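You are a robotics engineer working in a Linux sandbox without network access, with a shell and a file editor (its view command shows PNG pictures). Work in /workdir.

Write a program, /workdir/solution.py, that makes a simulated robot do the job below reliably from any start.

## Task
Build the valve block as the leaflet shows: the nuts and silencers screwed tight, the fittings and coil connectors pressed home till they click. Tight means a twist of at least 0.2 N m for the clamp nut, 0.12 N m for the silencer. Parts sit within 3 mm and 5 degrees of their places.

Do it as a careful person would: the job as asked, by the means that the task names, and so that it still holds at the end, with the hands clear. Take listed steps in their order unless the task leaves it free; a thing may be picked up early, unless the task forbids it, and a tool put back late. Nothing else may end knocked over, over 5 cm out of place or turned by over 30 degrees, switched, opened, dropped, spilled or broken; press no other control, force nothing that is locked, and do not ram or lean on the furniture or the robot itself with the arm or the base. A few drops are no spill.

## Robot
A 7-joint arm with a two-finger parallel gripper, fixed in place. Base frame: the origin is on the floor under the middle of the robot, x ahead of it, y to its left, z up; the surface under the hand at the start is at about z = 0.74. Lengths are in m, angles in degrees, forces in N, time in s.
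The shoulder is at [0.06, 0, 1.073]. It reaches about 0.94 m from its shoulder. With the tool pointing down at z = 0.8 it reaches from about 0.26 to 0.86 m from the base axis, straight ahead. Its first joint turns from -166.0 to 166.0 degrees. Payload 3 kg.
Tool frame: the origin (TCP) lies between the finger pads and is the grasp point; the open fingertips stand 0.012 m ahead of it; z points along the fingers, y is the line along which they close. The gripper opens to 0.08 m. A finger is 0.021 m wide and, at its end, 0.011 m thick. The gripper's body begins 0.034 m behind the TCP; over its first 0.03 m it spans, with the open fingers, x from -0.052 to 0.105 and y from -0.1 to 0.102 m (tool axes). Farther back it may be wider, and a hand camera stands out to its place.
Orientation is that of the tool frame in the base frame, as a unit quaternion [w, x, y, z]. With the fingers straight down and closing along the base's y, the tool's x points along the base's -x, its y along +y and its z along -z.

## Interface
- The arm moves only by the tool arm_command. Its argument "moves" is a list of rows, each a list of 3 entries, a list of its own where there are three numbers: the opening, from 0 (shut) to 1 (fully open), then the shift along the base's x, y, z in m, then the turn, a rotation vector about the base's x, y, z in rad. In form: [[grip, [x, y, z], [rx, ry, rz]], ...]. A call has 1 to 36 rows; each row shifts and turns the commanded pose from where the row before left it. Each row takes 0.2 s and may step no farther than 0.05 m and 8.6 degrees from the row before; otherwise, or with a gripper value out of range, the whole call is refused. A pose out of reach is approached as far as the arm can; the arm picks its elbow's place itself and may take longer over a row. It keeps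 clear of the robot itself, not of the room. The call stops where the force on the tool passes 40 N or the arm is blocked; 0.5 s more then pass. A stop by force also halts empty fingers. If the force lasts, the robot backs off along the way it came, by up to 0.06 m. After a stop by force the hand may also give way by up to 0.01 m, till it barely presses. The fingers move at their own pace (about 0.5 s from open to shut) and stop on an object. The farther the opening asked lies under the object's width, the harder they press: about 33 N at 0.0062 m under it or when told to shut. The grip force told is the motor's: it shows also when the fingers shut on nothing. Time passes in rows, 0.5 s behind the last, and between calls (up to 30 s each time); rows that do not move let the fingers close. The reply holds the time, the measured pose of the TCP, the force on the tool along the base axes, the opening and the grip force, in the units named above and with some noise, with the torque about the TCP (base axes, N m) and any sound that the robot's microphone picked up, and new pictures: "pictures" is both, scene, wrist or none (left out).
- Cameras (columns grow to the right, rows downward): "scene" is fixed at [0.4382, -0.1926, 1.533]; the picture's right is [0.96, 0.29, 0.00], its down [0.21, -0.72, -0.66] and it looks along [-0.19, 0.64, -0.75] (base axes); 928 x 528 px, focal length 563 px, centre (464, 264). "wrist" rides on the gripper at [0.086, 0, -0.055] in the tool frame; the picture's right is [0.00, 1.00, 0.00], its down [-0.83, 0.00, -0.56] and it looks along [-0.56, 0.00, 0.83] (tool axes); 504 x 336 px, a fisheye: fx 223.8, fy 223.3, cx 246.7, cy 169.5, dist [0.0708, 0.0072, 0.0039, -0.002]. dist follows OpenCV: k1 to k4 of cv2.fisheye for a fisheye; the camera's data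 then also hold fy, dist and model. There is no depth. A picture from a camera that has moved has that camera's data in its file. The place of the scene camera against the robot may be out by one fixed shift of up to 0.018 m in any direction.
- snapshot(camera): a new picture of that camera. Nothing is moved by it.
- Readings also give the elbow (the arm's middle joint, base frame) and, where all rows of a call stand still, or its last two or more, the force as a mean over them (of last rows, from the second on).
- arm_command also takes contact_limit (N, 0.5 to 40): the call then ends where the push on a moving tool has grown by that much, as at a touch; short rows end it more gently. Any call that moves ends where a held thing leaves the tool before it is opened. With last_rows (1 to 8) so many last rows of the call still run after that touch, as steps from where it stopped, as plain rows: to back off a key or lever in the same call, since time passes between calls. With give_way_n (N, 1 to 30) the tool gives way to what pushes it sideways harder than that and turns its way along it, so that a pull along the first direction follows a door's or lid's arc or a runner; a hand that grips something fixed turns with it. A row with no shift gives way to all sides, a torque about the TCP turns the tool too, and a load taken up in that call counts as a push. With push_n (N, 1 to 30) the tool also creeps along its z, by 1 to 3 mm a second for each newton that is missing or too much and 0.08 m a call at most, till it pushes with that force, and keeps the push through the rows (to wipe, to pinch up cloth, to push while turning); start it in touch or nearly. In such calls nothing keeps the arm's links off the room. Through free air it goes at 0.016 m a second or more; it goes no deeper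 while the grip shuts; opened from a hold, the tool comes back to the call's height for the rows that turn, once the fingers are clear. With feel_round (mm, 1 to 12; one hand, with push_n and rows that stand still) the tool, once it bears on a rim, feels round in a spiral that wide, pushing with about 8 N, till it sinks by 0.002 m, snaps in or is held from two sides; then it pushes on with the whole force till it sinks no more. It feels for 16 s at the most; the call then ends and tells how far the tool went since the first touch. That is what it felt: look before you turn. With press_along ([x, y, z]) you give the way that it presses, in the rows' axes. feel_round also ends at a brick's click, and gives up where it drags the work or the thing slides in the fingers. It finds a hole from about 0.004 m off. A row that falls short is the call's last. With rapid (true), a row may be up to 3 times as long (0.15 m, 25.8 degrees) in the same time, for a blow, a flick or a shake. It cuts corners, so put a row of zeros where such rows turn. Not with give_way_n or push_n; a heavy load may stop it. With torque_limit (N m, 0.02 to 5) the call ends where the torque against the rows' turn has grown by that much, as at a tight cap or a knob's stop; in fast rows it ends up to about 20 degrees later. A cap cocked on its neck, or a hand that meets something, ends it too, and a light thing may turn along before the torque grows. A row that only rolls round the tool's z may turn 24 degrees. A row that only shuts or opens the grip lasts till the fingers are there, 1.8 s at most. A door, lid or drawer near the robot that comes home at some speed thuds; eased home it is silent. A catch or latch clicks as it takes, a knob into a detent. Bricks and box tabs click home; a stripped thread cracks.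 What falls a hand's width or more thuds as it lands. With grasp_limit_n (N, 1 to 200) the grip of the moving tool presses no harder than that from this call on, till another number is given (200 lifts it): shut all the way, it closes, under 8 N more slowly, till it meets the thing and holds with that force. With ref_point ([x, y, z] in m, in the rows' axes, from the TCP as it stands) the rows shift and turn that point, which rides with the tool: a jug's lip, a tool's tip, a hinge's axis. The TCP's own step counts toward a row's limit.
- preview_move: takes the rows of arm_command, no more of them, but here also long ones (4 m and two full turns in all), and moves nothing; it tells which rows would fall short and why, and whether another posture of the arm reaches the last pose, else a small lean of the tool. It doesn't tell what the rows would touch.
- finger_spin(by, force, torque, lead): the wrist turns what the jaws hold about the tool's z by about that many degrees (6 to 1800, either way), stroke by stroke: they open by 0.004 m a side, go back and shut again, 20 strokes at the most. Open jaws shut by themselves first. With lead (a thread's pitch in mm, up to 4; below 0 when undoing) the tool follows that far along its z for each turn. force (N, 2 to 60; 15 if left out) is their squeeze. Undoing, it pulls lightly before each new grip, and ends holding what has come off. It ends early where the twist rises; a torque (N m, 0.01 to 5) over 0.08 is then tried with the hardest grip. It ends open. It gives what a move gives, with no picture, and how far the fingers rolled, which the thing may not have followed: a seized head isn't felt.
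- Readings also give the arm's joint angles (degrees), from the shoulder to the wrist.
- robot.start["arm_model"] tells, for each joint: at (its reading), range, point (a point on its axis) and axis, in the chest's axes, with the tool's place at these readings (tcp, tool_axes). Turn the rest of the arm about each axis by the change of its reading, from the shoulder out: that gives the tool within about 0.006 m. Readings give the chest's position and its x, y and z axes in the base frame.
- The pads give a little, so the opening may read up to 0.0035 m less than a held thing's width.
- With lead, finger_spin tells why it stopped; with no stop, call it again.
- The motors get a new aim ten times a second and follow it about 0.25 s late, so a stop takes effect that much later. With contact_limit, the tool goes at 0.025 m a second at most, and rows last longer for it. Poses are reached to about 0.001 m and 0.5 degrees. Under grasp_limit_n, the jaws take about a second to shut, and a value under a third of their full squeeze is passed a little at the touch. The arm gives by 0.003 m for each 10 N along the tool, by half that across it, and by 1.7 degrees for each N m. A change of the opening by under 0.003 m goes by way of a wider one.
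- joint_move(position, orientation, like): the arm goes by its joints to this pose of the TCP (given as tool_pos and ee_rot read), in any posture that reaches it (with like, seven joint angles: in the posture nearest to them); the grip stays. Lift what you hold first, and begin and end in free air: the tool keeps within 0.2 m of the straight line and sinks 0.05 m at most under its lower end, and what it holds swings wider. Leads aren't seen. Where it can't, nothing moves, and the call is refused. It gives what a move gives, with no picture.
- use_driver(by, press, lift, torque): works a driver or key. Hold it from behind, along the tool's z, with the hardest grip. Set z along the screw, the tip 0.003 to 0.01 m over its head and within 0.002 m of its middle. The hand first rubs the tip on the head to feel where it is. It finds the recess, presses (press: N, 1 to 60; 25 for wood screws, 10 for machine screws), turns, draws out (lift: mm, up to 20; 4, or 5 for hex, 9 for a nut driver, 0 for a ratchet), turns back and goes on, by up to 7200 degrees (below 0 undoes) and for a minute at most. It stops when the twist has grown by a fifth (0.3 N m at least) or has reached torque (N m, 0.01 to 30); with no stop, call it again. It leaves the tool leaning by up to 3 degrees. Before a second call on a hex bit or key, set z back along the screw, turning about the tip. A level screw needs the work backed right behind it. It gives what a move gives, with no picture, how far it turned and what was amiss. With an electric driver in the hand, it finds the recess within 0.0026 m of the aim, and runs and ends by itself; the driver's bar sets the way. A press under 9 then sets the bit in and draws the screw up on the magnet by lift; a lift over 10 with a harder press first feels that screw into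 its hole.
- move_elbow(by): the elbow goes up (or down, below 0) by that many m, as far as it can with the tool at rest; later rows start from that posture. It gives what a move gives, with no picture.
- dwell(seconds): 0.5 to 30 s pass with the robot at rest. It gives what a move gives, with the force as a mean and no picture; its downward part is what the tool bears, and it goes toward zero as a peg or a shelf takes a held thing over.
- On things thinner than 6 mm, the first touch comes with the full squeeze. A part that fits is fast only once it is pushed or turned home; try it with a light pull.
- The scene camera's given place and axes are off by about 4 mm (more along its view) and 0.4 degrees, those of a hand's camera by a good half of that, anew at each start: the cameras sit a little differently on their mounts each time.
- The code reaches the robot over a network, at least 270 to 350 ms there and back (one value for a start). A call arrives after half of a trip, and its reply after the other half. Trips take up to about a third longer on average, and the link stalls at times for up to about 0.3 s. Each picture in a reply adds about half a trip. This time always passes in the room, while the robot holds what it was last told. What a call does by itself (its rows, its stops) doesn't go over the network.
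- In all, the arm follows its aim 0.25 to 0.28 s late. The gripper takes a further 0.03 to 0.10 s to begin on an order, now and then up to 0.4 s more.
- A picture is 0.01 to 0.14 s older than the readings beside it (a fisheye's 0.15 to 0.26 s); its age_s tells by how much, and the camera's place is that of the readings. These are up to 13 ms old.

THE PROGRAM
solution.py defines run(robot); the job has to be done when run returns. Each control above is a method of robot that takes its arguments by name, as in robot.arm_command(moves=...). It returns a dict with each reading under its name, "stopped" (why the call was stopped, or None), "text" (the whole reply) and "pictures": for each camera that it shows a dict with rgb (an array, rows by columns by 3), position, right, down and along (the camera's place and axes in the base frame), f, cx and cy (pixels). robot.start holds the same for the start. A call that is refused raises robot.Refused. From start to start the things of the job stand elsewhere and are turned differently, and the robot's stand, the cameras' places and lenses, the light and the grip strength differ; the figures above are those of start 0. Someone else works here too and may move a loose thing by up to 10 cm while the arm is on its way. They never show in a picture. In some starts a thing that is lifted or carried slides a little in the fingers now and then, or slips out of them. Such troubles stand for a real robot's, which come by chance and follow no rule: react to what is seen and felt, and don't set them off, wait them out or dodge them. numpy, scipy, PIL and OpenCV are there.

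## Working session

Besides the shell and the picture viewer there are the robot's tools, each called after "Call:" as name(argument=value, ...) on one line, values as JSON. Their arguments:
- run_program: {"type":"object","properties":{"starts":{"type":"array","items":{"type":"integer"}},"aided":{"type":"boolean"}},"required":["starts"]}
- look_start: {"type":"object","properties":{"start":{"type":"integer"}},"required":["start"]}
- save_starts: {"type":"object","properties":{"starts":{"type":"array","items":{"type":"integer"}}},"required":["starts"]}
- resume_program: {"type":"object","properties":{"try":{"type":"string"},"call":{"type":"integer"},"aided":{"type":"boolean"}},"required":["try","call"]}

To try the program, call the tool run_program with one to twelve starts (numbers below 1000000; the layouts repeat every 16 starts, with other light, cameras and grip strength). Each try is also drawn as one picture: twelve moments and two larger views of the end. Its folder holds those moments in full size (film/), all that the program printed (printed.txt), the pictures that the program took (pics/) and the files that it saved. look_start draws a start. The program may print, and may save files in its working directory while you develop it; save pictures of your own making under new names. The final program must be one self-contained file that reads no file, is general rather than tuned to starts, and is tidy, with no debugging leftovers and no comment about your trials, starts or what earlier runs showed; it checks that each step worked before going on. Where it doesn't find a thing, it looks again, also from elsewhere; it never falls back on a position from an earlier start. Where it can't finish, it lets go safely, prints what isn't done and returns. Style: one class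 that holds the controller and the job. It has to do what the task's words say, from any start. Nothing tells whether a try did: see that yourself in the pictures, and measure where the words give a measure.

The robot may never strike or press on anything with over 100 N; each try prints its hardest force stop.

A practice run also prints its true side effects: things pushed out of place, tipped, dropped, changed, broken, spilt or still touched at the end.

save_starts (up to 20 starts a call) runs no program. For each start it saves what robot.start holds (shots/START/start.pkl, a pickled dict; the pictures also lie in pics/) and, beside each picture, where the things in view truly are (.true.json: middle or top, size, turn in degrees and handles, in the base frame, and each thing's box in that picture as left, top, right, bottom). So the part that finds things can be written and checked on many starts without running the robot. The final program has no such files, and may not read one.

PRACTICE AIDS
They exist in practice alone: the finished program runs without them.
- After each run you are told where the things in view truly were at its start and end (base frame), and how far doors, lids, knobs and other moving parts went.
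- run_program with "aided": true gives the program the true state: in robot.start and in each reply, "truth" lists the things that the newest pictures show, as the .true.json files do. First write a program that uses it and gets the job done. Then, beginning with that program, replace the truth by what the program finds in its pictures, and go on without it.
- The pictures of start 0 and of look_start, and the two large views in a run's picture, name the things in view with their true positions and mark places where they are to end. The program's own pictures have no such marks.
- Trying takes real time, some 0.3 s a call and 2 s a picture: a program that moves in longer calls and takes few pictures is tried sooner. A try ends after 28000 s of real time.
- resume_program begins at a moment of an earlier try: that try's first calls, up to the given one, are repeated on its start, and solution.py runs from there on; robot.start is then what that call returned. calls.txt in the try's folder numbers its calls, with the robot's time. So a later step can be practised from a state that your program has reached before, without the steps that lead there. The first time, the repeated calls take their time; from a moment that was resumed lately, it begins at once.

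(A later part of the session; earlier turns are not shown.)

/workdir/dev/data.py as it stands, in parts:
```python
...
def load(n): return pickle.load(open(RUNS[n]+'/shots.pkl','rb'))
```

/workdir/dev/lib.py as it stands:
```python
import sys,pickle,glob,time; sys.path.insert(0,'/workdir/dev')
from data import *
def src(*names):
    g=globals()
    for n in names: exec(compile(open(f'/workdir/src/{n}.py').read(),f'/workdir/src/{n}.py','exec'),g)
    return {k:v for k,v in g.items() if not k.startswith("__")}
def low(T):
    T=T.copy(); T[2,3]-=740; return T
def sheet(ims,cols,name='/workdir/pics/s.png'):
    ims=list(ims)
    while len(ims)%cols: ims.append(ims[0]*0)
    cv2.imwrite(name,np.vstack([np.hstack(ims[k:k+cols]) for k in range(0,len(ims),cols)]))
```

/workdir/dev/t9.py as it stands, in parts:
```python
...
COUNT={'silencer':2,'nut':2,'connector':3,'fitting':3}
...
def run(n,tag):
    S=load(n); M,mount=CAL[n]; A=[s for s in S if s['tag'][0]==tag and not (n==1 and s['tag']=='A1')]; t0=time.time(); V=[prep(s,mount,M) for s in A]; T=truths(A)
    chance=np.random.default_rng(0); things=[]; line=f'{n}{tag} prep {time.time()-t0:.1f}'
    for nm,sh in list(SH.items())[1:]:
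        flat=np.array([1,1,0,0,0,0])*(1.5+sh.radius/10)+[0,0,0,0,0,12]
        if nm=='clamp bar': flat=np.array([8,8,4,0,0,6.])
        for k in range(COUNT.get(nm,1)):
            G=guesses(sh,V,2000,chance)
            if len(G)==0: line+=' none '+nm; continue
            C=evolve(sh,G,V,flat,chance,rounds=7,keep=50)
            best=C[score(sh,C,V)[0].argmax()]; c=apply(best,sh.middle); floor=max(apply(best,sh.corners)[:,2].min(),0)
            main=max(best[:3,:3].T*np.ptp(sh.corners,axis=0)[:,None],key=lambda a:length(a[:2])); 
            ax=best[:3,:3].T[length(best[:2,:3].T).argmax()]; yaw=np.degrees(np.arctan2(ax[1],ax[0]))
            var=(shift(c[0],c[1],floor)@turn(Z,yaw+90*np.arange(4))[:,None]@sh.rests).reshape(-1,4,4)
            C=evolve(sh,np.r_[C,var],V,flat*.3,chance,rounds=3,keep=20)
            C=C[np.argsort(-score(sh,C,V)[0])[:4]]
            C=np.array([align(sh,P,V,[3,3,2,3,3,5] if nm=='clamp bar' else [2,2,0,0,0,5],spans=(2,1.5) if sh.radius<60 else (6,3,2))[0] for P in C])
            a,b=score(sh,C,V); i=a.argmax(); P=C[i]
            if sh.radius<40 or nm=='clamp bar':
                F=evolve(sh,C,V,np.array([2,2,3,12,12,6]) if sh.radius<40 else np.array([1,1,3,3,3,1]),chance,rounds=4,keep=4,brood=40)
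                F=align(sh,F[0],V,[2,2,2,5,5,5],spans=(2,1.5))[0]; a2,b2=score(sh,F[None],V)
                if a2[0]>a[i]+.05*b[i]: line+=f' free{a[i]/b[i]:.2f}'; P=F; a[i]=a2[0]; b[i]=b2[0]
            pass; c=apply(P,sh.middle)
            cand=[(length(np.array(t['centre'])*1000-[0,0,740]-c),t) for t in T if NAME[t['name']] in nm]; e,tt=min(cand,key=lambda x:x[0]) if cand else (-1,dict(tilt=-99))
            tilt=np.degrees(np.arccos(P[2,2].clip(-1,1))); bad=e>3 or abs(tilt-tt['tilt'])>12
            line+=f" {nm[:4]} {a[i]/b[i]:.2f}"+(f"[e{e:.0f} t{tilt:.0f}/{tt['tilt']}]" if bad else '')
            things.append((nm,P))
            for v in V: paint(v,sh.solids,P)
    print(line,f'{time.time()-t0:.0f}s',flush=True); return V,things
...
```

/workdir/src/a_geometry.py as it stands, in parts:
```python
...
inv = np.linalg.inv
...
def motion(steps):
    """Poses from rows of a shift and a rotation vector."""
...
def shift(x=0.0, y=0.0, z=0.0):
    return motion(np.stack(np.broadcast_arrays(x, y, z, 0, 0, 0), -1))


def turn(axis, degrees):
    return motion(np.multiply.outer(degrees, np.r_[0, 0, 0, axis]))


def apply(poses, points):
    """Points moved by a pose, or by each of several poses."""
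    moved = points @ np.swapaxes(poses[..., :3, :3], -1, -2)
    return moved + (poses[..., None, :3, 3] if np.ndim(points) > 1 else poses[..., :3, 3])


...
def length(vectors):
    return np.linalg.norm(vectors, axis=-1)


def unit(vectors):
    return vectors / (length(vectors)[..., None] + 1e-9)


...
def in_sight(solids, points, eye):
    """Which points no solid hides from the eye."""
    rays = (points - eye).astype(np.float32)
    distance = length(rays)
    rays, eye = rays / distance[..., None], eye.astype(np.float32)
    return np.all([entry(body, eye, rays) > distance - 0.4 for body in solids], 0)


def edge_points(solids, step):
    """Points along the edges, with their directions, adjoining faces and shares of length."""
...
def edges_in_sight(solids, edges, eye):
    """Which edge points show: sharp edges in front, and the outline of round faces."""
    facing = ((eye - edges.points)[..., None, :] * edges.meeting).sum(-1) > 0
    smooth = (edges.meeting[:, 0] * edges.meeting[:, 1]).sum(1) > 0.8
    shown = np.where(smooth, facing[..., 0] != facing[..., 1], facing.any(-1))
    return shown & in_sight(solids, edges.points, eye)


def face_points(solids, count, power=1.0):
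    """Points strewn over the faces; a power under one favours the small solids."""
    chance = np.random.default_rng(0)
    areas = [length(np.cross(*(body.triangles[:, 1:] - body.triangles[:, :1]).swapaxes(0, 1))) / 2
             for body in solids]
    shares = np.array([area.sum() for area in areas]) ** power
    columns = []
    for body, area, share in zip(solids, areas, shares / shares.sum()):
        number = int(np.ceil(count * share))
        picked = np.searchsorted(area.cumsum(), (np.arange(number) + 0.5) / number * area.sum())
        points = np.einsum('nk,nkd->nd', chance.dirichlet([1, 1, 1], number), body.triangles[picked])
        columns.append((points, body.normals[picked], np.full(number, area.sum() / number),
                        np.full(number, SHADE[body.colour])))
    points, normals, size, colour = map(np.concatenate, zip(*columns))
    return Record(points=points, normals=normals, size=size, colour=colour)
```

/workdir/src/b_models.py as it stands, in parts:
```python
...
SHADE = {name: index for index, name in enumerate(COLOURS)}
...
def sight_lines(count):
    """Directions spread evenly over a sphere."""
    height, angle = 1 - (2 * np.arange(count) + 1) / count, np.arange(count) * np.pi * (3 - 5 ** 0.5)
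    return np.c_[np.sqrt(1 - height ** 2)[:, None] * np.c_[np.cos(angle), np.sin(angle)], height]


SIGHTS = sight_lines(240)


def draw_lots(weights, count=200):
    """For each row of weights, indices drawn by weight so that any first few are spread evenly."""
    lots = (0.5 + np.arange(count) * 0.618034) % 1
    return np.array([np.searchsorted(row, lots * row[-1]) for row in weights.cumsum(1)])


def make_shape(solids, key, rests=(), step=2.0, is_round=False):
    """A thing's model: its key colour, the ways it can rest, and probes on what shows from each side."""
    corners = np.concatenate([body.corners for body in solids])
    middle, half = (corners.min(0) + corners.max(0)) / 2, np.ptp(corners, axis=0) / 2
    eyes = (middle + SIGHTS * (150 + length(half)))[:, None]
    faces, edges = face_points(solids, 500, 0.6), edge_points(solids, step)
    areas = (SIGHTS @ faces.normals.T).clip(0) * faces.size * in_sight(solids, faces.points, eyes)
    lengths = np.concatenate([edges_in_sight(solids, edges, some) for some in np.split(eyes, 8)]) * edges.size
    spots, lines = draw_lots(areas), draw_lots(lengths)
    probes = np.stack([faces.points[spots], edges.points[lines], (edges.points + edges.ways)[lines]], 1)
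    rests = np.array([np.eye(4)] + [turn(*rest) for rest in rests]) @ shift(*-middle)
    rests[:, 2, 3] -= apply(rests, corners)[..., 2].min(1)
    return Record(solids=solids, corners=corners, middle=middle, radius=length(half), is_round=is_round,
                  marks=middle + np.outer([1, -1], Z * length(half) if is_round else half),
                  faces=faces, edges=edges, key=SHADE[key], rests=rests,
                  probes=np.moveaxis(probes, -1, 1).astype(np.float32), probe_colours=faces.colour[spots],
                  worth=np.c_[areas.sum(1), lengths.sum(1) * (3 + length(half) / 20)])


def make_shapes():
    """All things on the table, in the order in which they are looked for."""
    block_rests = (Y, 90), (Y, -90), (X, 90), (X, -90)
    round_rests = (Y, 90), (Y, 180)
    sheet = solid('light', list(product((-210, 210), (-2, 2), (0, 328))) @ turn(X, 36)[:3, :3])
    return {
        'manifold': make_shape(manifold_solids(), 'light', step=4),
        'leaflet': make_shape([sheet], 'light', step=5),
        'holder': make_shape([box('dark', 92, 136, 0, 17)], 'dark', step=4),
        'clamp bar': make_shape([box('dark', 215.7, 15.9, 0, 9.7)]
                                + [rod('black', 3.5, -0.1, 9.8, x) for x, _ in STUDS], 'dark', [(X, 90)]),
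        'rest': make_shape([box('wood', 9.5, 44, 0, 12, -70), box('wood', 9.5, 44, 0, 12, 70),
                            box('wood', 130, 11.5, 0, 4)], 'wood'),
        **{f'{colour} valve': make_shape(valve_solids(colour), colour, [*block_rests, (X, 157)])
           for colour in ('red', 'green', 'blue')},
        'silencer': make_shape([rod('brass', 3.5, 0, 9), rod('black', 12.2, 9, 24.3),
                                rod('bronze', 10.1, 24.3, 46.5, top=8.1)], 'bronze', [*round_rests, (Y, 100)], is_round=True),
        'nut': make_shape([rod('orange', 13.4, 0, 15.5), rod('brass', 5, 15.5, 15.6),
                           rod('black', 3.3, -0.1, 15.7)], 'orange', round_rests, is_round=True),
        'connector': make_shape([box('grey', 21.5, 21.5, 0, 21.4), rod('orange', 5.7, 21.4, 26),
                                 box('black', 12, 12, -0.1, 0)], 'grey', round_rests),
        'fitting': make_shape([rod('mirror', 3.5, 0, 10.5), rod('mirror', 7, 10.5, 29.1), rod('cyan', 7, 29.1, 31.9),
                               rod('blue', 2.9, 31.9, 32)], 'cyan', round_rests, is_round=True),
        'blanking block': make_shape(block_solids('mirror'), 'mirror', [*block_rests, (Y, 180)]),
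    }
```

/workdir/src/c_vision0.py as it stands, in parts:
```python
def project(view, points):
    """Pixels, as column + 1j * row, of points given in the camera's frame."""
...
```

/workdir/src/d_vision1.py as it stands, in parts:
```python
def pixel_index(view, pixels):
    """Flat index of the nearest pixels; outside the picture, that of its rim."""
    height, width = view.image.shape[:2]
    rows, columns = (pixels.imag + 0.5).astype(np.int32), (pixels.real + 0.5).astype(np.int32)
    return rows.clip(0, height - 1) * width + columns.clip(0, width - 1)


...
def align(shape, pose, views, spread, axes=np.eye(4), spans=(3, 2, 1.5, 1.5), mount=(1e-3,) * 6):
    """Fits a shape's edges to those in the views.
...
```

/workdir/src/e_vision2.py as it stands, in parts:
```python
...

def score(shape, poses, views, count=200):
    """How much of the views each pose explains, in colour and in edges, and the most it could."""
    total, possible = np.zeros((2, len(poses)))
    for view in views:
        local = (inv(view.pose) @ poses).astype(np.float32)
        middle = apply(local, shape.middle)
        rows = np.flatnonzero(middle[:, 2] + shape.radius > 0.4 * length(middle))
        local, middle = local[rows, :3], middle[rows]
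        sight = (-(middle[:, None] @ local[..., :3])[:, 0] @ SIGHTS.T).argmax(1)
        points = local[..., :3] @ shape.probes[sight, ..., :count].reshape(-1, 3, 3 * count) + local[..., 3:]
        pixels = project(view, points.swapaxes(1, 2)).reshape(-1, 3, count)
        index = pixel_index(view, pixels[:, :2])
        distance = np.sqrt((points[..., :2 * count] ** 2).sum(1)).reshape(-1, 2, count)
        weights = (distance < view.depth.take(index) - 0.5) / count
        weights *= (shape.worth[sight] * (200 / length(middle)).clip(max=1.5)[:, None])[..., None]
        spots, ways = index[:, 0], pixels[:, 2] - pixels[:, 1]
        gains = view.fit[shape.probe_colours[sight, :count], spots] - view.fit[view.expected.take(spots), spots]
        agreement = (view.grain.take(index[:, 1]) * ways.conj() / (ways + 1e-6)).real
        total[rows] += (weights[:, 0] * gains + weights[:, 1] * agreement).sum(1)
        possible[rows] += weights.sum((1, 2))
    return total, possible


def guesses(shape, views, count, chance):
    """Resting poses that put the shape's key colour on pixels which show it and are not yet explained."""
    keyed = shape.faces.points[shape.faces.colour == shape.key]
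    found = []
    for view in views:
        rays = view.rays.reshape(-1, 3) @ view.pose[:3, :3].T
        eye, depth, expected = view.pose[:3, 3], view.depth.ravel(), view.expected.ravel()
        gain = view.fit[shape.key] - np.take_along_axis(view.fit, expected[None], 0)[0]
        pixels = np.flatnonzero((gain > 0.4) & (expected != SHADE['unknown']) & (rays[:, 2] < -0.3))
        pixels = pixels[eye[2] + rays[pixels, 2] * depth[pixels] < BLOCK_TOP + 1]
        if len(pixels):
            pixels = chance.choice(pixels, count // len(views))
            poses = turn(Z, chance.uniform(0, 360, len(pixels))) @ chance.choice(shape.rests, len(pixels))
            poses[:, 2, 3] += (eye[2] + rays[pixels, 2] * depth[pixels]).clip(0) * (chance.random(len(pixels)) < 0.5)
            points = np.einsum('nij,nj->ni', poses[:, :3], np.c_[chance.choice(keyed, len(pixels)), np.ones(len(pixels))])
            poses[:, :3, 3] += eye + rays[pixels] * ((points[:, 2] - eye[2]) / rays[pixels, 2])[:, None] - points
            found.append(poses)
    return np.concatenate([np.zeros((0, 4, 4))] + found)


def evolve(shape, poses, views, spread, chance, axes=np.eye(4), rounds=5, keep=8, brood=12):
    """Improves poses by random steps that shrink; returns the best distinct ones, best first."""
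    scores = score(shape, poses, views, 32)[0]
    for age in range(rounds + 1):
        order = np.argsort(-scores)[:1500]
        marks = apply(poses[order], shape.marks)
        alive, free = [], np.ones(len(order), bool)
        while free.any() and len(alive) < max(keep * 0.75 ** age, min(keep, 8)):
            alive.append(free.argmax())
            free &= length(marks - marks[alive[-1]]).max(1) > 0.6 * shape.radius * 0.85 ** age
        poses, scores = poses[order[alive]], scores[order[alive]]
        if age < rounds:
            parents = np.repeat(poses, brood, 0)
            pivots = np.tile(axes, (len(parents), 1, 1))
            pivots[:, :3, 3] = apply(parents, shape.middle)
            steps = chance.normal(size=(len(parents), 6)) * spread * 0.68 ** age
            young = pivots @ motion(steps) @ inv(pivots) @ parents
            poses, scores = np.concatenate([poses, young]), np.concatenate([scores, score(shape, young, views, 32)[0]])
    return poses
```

```bash
cd /workdir; python3 - <<'E'
s=open('src/b_models.py').read()
a=s.index('def draw_lots'); b=s.index('def make_shapes')
s=s[:a]+'''def probe(shape, eyes, count):
    """For each eye: points on the faces and edges that it sees, the faces' colours, and the worth of both."""
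    faces, edges, eyes = shape.faces, shape.edges, eyes[:, None]
    facing = (unit(eyes - faces.points) * faces.normals).sum(-1).clip(0)
    areas = facing * faces.size * in_sight(shape.solids, faces.points, eyes)
    lengths = edges_in_sight(shape.solids, edges, eyes) * edges.size * (3 + shape.radius / 20)
    lots = (np.arange(count) + 0.5) / count
    spots, lines = (np.array([np.searchsorted(row, lots * row[-1]) for row in weights.cumsum(1)])
                    for weights in (areas, lengths))
    points = np.concatenate([faces.points[spots], edges.points[lines], (edges.points + edges.ways)[lines]], 1)
    return np.float32(points.swapaxes(1, 2)), faces.colour[spots], np.c_[areas.sum(1), lengths.sum(1)]


def make_shape(solids, key, rests=(), step=2.0, is_round=False):
    """A thing's model, with its key colour and the ways it can rest besides upright."""
    corners = np.concatenate([body.corners for body in solids])
    middle, half = (corners.min(0) + corners.max(0)) / 2, np.ptp(corners, axis=0) / 2
    rests = np.array([np.eye(4)] + [turn(*rest) for rest in rests]) @ shift(*-middle)
    rests[:, 2, 3] -= apply(rests, corners)[..., 2].min(1)
    shape = Record(solids=solids, corners=corners, middle=middle, radius=length(half), is_round=is_round,
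                   marks=middle + np.outer([1, -1], Z * length(half) if is_round else half), rests=rests,
                   faces=face_points(solids, 600), edges=edge_points(solids, step), key=SHADE[key])
    eyes = middle + SIGHTS * (150 + shape.radius)
    shape.probes = [np.concatenate(column) for column in zip(*(probe(shape, some, 40) for some in np.split(eyes, 20)))]
    return shape


'''+s[b:]
s=s.replace("sight_lines(240)","sight_lines(200)")
open('src/b_models.py','w').write(s)

s=open('src/a_geometry.py').read()
s=s.replace('def face_points(solids, count, power=1.0):','def face_points(solids, count):').replace('"""Points strewn over the faces; a power under one favours the small solids."""','"""Points strewn over the faces. Small solids tell the most, so they get more than their share."""')
s=s.replace("""    shares = np.array([area.sum() for area in areas]) ** power
""","""    shares = np.array([area.sum() for area in areas])
    shares = shares * (shares.max() / shares).clip(max=8) ** 0.5
""").replace("zip(solids, areas, shares / shares.sum()):","zip(solids, areas, shares):").replace("int(np.ceil(count * share))","int(np.ceil(count * share / shares.sum()))").replace("np.full(number, area.sum() / number)","np.full(number, share / number)")
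open('src/a_geometry.py','w').write(s)

s=open('src/e_vision2.py').read()
a=s.index('def score'); b=s.index('def guesses')
s=s[:a]+'''def score(shape, poses, views, fine=True):
    """Rates poses by colours and edges: how much they explain, what share of the most, and that most."""
    total, possible = np.zeros((2, len(poses)))
    for view in views:
        local = (inv(view.pose) @ poses).astype(np.float32)
        middle = apply(local, shape.middle)
        rows = np.flatnonzero(middle[:, 2] + shape.radius > 0.4 * length(middle))
        if not len(rows):
            continue
        local, middle = local[rows, :3], middle[rows]
        towards = -(middle[:, None] @ local[..., :3])[:, 0]
        sight = (towards @ SIGHTS.T).argmax(1)
        points, colours, worth = (probe(shape, shape.middle + towards, 300) if fine
                                  else (column[sight] for column in shape.probes))
        points, count = local[..., :3] @ points + local[..., 3:], colours.shape[1]
        pixels = project(view, points.swapaxes(1, 2)).reshape(-1, 3, count)
        index = pixel_index(view, pixels[:, :2])
        distance = np.sqrt((points[..., :2 * count] ** 2).sum(1)).reshape(-1, 2, count)
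        weights = (distance < view.depth.take(index) - 0.5) / count
        weights *= (worth * (200 / length(middle)).clip(max=1.5)[:, None])[..., None]
        spots, ways = index[:, 0], pixels[:, 2] - pixels[:, 1]
        gains = view.fit[colours, spots] - view.fit[view.expected.take(spots), spots]
        agreement = (view.grain.take(index[:, 1]) * ways.conj() / (ways + 1e-6)).real
        total[rows] += (weights[:, 0] * gains + weights[:, 1] * agreement).sum(1)
        possible[rows] += weights.sum((1, 2))
    quality = total / (possible + 100)
    return Record(merit=total * abs(quality), quality=quality, seen=possible / shape.probes[2].sum(1).mean())


'''+s[b:]
a=s.index('def evolve')
s=s[:a]+'''def level_axes(poses):
    """Level frames headed along the first axis of each pose that lies flat."""
    flat = np.where(abs(poses[..., 2:3, 0]) < 0.7, poses[..., :2, 0], poses[..., :2, 2])
    return turn(Z, np.degrees(np.arctan2(flat[..., 1], flat[..., 0])))


def evolve(shape, poses, views, spread, chance, axes=None, rounds=5, keep=3, brood=30):
    """Improves poses by random steps that shrink; returns the best distinct ones, best first."""
    merits = score(shape, poses, views, fine=False).merit
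    for age in range(rounds + 1):
        order = np.argsort(-merits)
        marks = apply(poses[order], shape.marks)
        alive, free = [], np.ones(len(order), bool)
        while free.any() and len(alive) < max(keep * 0.75 ** age, min(keep, 5)):
            alive.append(free.argmax())
            free &= length(marks - marks[alive[-1]]).max(1) > min(0.6 * shape.radius, 15) * 0.85 ** age
        poses, merits = poses[order[alive]], merits[order[alive]]
        if age < rounds:
            parents = np.repeat(poses, brood, 0)
            pivots = level_axes(parents) if axes is None else np.tile(axes, (len(parents), 1, 1))
            pivots[:, :3, 3] = apply(parents, shape.middle)
            steps = chance.laplace(size=(len(parents), 6)) * (chance.random((len(parents), 6)) < 0.65)
            young = pivots @ motion(steps * spread * 0.72 ** age) @ inv(pivots) @ parents
            poses = np.concatenate([poses, young])
            merits = np.concatenate([merits, score(shape, young, views, fine=False).merit])
    return poses


def slides(shape, reach):
    """Spread for a thing that lies flat; the clamp bar may also slope along its length."""
    swing = np.degrees(reach / shape.radius)
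    return np.array([2 * reach, reach, reach, 0, swing, swing] if shape.slopes else [reach, reach, 0, 0, 0, swing])


def settle(shape, poses, views, spread, chance, axes=None, **effort):
    """The best pose near the given ones, fitted to the edges, with its rating."""
    poses = evolve(shape, poses, views, spread, chance, axes, **effort)[:2]
    spans = (2, 1.5) if shape.radius < 60 else (6, 3, 2, 1.5)
    poses = np.array([align(shape, pose, views, spread, level_axes(pose) if axes is None else axes, spans)[0]
                      for pose in poses])
    rating = score(shape, poses, views)
    best = rating.merit.argmax()
    return Record(pose=poses[best], **{name: values[best] for name, values in vars(rating).items()})


def identify(shape, near, views, chance):
    """Decides how a thing lies at a place: in one of its resting poses, or else propped up on something."""
    middle, floor = apply(near, shape.middle), max(apply(near, shape.corners)[:, 2].min(), 0)
    headings = shift(middle[0], middle[1]) @ level_axes(near) @ turn(Z, np.arange(0, 360, 180 if shape.slopes else 30))
    found = [settle(shape, shift(z=height) @ headings @ rest, views, slides(shape, 3 + shape.radius / 50), chance, keep=5)
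             for rest in shape.rests for height in ({0, floor} if floor > 3 else {0})]
    found[0].merit *= 1.04
    best = max(found, key=lambda match: match.merit)
    if len(shape.rests) > 1:
        spread = np.r_[2, 2, 3, np.degrees([3 / shape.radius] * 3)]
        propped = settle(shape, np.array([match.pose for match in found]), views, spread, chance, brood=60)
        if propped.merit > 1.12 * best.merit:
            return propped
    return best


def search(shape, views, chance):
    """The likeliest place of a thing among what the views show and is not yet explained."""
    poses = guesses(shape, views, 2500, chance)
    if not len(poses):
        return None
    poses = evolve(shape, poses, views, slides(shape, 1.5 + shape.radius / 12), chance, rounds=7, keep=50, brood=10)
    return identify(shape, poses[score(shape, poses, views).merit.argmax()], views, chance)
'''
open('src/e_vision2.py','w').write(s)
s=open('src/b_models.py').read()
s=s.replace("step=2.0, is_round=False):","step=2.0, is_round=False, slopes=False):").replace("is_round=is_round,\n","is_round=is_round, slopes=slopes,\n").replace("'dark', [(X, 90)]),","'dark', [(X, 90)], slopes=True),")
open('src/b_models.py','w').write(s)

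s=open('dev/t9.py').read()
a=s.index("        flat=np.array"); b=s.index("            cand=")
s=s[:a]+'''        for k in range(COUNT.get(nm,1)):
            m=search(sh,V,chance)
            if m is None: line+=' none '+nm; continue
            P=m.pose; c=apply(P,sh.middle)
'''+s[b:]
s=s.replace("{a[i]/b[i]:.2f}\"+","{m.quality:.2f}\"+(f'(s{m.seen:.1f})' if m.seen<1 and nm!='leaflet' else '')+")
open('dev/t9.py','w').write(s)
E
cd dev; cat > ab.sh <<'E'
export OMP_NUM_THREADS=1; (python3 t9.py "range(16)" A > /tmp/A.txt &  python3 t9.py "range(16)" B > /tmp/B.txt; wait); cat /tmp/A.txt /tmp/B.txt | sed 's/\[e-1 t0\/-99\]//g; s/0\.\([0-9][0-9]\)/\1/g; s/prep [0-9.]*//'
E
bash ab.sh
```

```text
shapes 3.635068893432617
0A  leaf 55 hold 86 clam 80 rest 58 red  60 gree 67 blue 69 sile 71 sile 67 nut 67 nut 66 conn 61 conn 57 conn 57 fitt 41 fitt 40 fitt 29 blan 64 15s
1A  leaf 62 hold 85 clam 79 rest 76 red  73 gree 69 blue 56 sile 62 sile 55 nut 66 nut 71 conn 56 conn 60 conn 56 fitt 42 fitt 43 fitt 54(s0.7) blan 55 10s
2A  leaf 60 hold 83 clam 80 rest 73 red  69 gree 54 blue 68 sile 67 sile 63 nut 71 nut 59 conn 53 conn 52 conn 56 fitt 42 fitt 40 fitt 37 blan 65 12s
3A  leaf 61 hold 83 clam 79 rest 62 red  72 gree 78 blue 71 sile 70 sile 68 nut 68 nut 65 conn 61 conn 63 conn 54 fitt 39 fitt 47 fitt 30(s0.8) blan 60 14s
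4A  leaf 52 hold 85 clam 78 rest 71 red  64 gree 70 blue 58 sile 66 sile 60 nut 68 nut 65 conn 59 conn 64 conn 57 fitt 44 fitt 40 fitt 32 blan 59 15s
5A  leaf 55 hold 84 clam 80 rest 65 red  74 gree 68 blue 73 sile 63 sile 60 nut 68 nut 62 conn 66 conn 63 conn 59 fitt 57 fitt 49 fitt 43 blan 65 14s
6A  leaf 57 hold 86 clam 80 rest 80 red  69 gree 69 blue 62 sile 64 sile 57 nut 65 nut 63 conn 58 conn 56 conn 54 fitt 53 fitt 50 fitt 38 blan 65 16s
7A  leaf 54 hold 83 clam 78 rest 70 red  72 gree 65 blue 66 sile 71 sile 62 nut 66 nut 64 conn 60 conn 63 conn 51 fitt 39 fitt 41 fitt 37[e1 t180/0] blan 59 17s
8A  leaf 55 hold 83 clam 82 rest 78 red  70 gree 69 blue 72 sile 63 sile 66 nut 65 nut 67 conn 62 conn 62 conn 66 fitt 56 fitt 47 fitt 56 blan 47[e591 t90/0] 18s
9A  leaf 61 hold 84 clam 77 rest 57 red  71 gree 64 blue 53 sile 63 sile 55 nut 66 nut 65 conn 61 conn 53 conn 60 fitt 58 fitt 36 fitt 41 blan 54 16s
10A  leaf 60 hold 86 clam 77 rest 48 red  70 gree 70 blue 60 sile 66 sile 65 nut 70 nut 64 conn 65 conn 61 conn 58 fitt 39 fitt 45 fitt 46 blan 58 16s
11A  leaf 55 hold 84 clam 76 rest 72 red  57 gree 65 blue 64 sile 61 sile 57 nut 73 nut 63 conn 63 conn 55 conn 54 fitt 56 fitt 43 fitt 39 blan 61 15s
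12A  leaf 56 hold 86 clam 76 rest 70 red  65 gree 68 blue 70 sile 72 sile 66 nut 68 nut 68 conn 59 conn 58 conn 55 fitt 40 fitt 39 fitt 35 blan 59 17s
13A  leaf 59 hold 85 clam 80 rest 61 red  69 gree 72 blue 61 sile 70 sile 60 nut 68 nut 66 conn 64 conn 60 conn 57 fitt 46 fitt 56 fitt 44 blan 61 16s
14A  leaf 59 hold 83 clam 79 rest 58 red  60 gree 71 blue 68 sile 72 sile 63 nut 69 nut 64 conn 56 conn 55 conn 53 fitt 58 fitt 41 fitt 34 blan 61 17s
15A  leaf 59 hold 86 clam 81 rest 62 red  69 gree 62 blue 67 sile 63 sile 62 nut 70 nut 65 conn 64 conn 56 conn 58 fitt 40 fitt 43 fitt 39 blan 59 16s
shapes 3.502784490585327
0B  leaf 54 hold 86 clam 80 rest 59 red  60 gree 67 blue 69 sile 72 sile 68 nut 66 nut 67 conn 60 conn 61 conn 55 fitt 44 fitt 39 fitt 26 blan 64 13s
1B  leaf 60 hold 82 clam 78 rest 75 red  71 gree 67 blue 56 sile 50 sile 53 nut 67[e0 t0/180] nut 72 conn 56 conn 60 conn 58 fitt 42 fitt 40 fitt 49 blan 53 13s
2B  leaf 61 hold 83 clam 79 rest 73 red  65 gree 52 blue 63 sile 67 sile 64 nut 71 nut 58 conn 57 conn 51 conn 52 fitt 42 fitt 39 fitt 39(s0.2)[e299 t91/0] blan 65 13s
3B  leaf 59 hold 83 clam 78 rest 64 red  72 gree 77 blue 71 sile 68 sile 68 nut 70 nut 64 conn 60 conn 65 conn 54 fitt 46 fitt 29 fitt 29(s0.6)[e542 t90/0] blan 60 12s
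4B  leaf 52 hold 85 clam 78 rest 72 red  64 gree 69 blue 60 sile 65 sile 59 nut 65 nut 66 conn 60 conn 66 conn 57 fitt 39 fitt 38 fitt 33 blan 58 15s
5B  leaf 55 hold 84 clam 78 rest 64 red  73 gree 68 blue 73 sile 63 sile 60 nut 63[e0 t26/152] nut 63 conn 66 conn 63 conn 60 fitt 57 fitt 41 fitt 38(s0.9) blan 65 13s
6B  leaf 56 hold 86 clam 73 rest 80 red  68 gree 70 blue 62 sile 63 sile 56 nut 65 nut 63 conn 59 conn 60 conn 55 fitt 52 fitt 52 fitt 38 blan 64 14s
7B  leaf 56 hold 83 clam 78 rest 70 red  69 gree 65 blue 61 sile 70 sile 62 nut 66 nut 65 conn 58 conn 62 conn 50 fitt 39 fitt 34[e0 t180/0] fitt 37(s0.7) blan 58 17s
8B  leaf 55 hold 82 clam 80 rest 76 red  68 gree 66 blue 70 sile 57 sile 65 nut 67 nut 63 conn 63 conn 58 conn 64 fitt 46 fitt 54 fitt 38 blan 45 12s
9B  leaf 59 hold 85 clam 76 rest 51 red  71 gree 63 blue 53 sile 53 sile 32[e587 t18/0] nut 65 nut 64 conn 59 conn 50 conn 51 fitt 57 fitt 38 fitt 36 blan 53 15s
10B  leaf 60 hold 86 clam 79 rest 48 red  70 gree 69 blue 60 sile 55 sile 59 nut 70 nut 63 conn 66 conn 62 conn 58 fitt 47 fitt 44 fitt 36 blan 59 15s
11B  leaf 56 hold 84 clam 76 rest 72 red  56 gree 66 blue 65 sile 60 sile 56 nut 67 nut 73 conn 63 conn 53 conn 53 fitt 55 fitt 44 fitt 48(s0.5) blan 55 14s
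12B  leaf 55 hold 86 clam 76 rest 71 red  65 gree 66 blue 64 sile 72 sile 60 nut 67 nut 67 conn 58 conn 58 conn 55 fitt 41 fitt 38 fitt 33 blan 61 16s
13B  leaf 59 hold 85 clam 79 rest 61 red  69 gree 73 blue 61 sile 70 sile 59 nut 69 nut 67 conn 64 conn 60 conn 58 fitt 46 fitt 54 fitt 43 blan 60 15s
14B  leaf 59 hold 83 clam 79 rest 58 red  59 gree 70 blue 69 sile 72 sile 60 nut 66 nut 66 conn 56 conn 54 conn 53 fitt 55 fitt 41 fitt 33 blan 66 19s
15B  leaf 58 hold 87 clam 81 rest 61 red  69 gree 63 blue 67 sile 58 sile 53 nut 70 nut 63 conn 65 conn 56 conn 59 fitt 41 fitt 39 fitt 40[e4 t118/90] blan 62 18s
```

```bash
cd /workdir; cat dev/e2.py; python3 -c "
import pickle,numpy as np
for n in (0,1):
    st=pickle.load(open(f'shots/{n}/start.pkl','rb')); m=st['arm_model']
    print({k:v for k,v in m.items()}, st['joint angles'],st['chest position'],st['tool_pos'])
print(st.keys())"
```

```text
def run(robot):
    b=Core(robot); H=771.2; variant=int(os.getcwd().split('start')[-1])//16
    M=shift(407.05,356.8,0)@turn(Z,-45)
    def pick(x,y,h,yaw,w,hold=None):
        b.up(max(880,b.aim[2,3])); b.opening=w; b.swing(down(x,y,880,yaw)); b.up(740+h+25); b.up(740+h,speed=25,contact_limit=5)
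        b.grip(0,say=True); off=inv(b.tool)@down(x,y,740+h,yaw); assert not b.up(880)['stopped']; return shift(-off[0,3],0,0)
    def put(x,y,h,yaw,off,tag,depth,pushes=(6,12)):
        g=M@down(x,y,h,yaw)@off
        b.travel(shift(z=880-h)@g); b.up(h+depth+12); b.up(h+depth+2,speed=15); print('over err',b.err()); b.snap(tag+' over')
        b.up(h-3,speed=10,contact_limit=4,say=True); print('touch err',b.err())
        for F in pushes: b.grip(0,4,push_n=F,say=True)
        print('   above seat %.1f'%(b.tool[2,3]-h))
    def leave(w,name):
        b.up(b.aim[2,3]+b.now['force'][2]*0.3); b.grip(w,say=True); b.tell(name); b.up(880)
    def yaw(): R=b.tool; return np.degrees(np.arctan2(-R[0,1],R[1,1])).round(1)
    def roll(deg,rate,**k):
        n=int(np.ceil(abs(deg)/rate/0.2)); a=b.aim.copy(); r=b.follow([a@turn(Z,deg*(i+1)/n) for i in range(n)],**k)
        print('   roll',deg,'yaw',yaw(),'q7',r['joint angles'][6],'z',b.tool[2,3].round(1),'err',b.err(),'F',r['force'],'T',r['torque'],'w',r['width'],'t',r['t'],(r['stopped'] or '')[:150],r.get('heard','')); return r
    def strokes(name,w,T,n,span,rate,floor):
        z=b.tool[2,3]
        for k in range(n):
            r=roll(span,rate,push_n=3,torque_limit=T); z=max(floor,z-span/360)
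            b.tell(name)
            if r['stopped']:
                b.aim[:3,:3]=b.tool[:3,:3]
                for j in range(8): roll(2,10)
                b.tell(name)
                for j in range(3): roll(8,20)
                b.tell(name)
                return
            b.grip(w); b.up(z); roll(-span,115); b.grip(0)
    b.swing(down(420,330,980,45))
    if variant%2==0:
        o=pick(723,294,29,45,50); put(121.3,-29.4,764+29,173,o,'sil',7,pushes=(4,)); b.tell('silencer'); strokes('silencer',32,0.1,18,100,60,793)
    else:
        o=pick(314,538,22,-17,75); put(-54,16,H+22,0,o,'valve',8); leave(70,'solenoid valve')
        o=pick(530,554,19,20,45); b.tell('coil connector'); put(-54,33.3,H+40+19,0,o,'conn',7,pushes=(6,10)); leave(36,'coil connector')
        o=pick(526+8*.669,429-8*.743,25,-48,36); b.grip(0,5,say=True); b.tell('clamp bar')
        put(8,10,H+26+13,0,o,'bar',26); b.tell('clamp bar'); leave(26,'clamp bar')
        o=pick(695,402,15,45,50); put(96,10,807.5+15,225,o,'nut',15,pushes=(4,)); b.tell('clamp nut')
        strokes('clamp nut',36,0.12,14,240,100,825.5)
    b.save()
{'at': [72.64, -33.02, 0.35, 154.86, 0.25, 58.16, 72.81], 'range': [[-164.0, 164.0], [-99.0, 99.0], [-164.0, 164.0], [6.0, 174.0], [-164.0, 164.0], [-33.0, 179.0], [-209.0, 119.0]], 'point': [[0.06, 0.0, 0.0], [0.06, 0.0, 0.0], [0.0086, -0.1644, 0.265], [0.0288, -0.0982, 0.3099], [0.1377, 0.2551, 0.1774], [0.1377, 0.2551, 0.1774], [0.1637, 0.3392, 0.0704]], 'axis': [[0.0, 0.0, 1.0], [-0.9544, 0.2984, 0.0], [-0.1626, -0.5201, 0.8385], [-0.956, 0.2934, -0.0034], [0.251, 0.8116, -0.5276], [-0.9553, 0.2957, 0.0004], [-0.0004, 0.0, -1.0]], 'slides': [False, False, False, False, False, False, False], 'tcp': [0.1636, 0.3392, -0.0296], 'tool_axes': [[-1.0, 0.0001, 0.0004], [0.0001, 1.0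, 0.0], [-0.0004, 0.0, -1.0]]} [72.6, -33.0, 0.4, 154.9, 0.3, 58.2, 72.8] [0.0002, -0.0001, 1.073] [0.1636, 0.3391, 1.0433]
{'at': [10.22, 80.57, 126.48, 143.46, -54.35, 102.57, -199.12], 'range': [[-164.0, 164.0], [-99.0, 99.0], [-164.0, 164.0], [6.0, 174.0], [-164.0, 164.0], [-33.0, 179.0], [-209.0, 119.0]], 'point': [[0.06, 0.0, 0.0], [0.06, 0.0, 0.0], [0.3668, 0.0553, 0.0518], [0.3471, 0.1192, 0.1002], [0.0249, 0.3021, 0.2306], [0.0249, 0.3021, 0.2306], [-0.0582, 0.3309, 0.1236]], 'axis': [[0.0, 0.0, 1.0], [-0.1775, 0.9841, 0.0], [0.9708, 0.1751, 0.1639], [-0.0242, -0.6085, 0.7932], [-0.922, 0.3202, 0.2175], [-0.328, -0.9447, 0.0002], [0.0, -0.0002, -1.0]], 'slides': [False, False, False, False, False, False, False], 'tcp': [-0.0582, 0.3309, 0.0236], 'tool_axes': [[-1.0, 0.0005, 0.0], [0.0005, 1.0, -0.0002], [0.0, -0.0002, -1.0]]} [10.2, 80.6, 126.5, 143.5, -54.3, 102.6, -199.1] [0.0, -0.0001, 1.073] [-0.0583, 0.3307, 1.0967]
dict_keys(['stopped', 'text', 't', 'tool_pos', 'ee_rot', 'force', 'torque', 'width', 'grasp_force', 'joint angles', 'elbow', 'chest position', 'chest axes', 'pictures', 'arm_model'])
```

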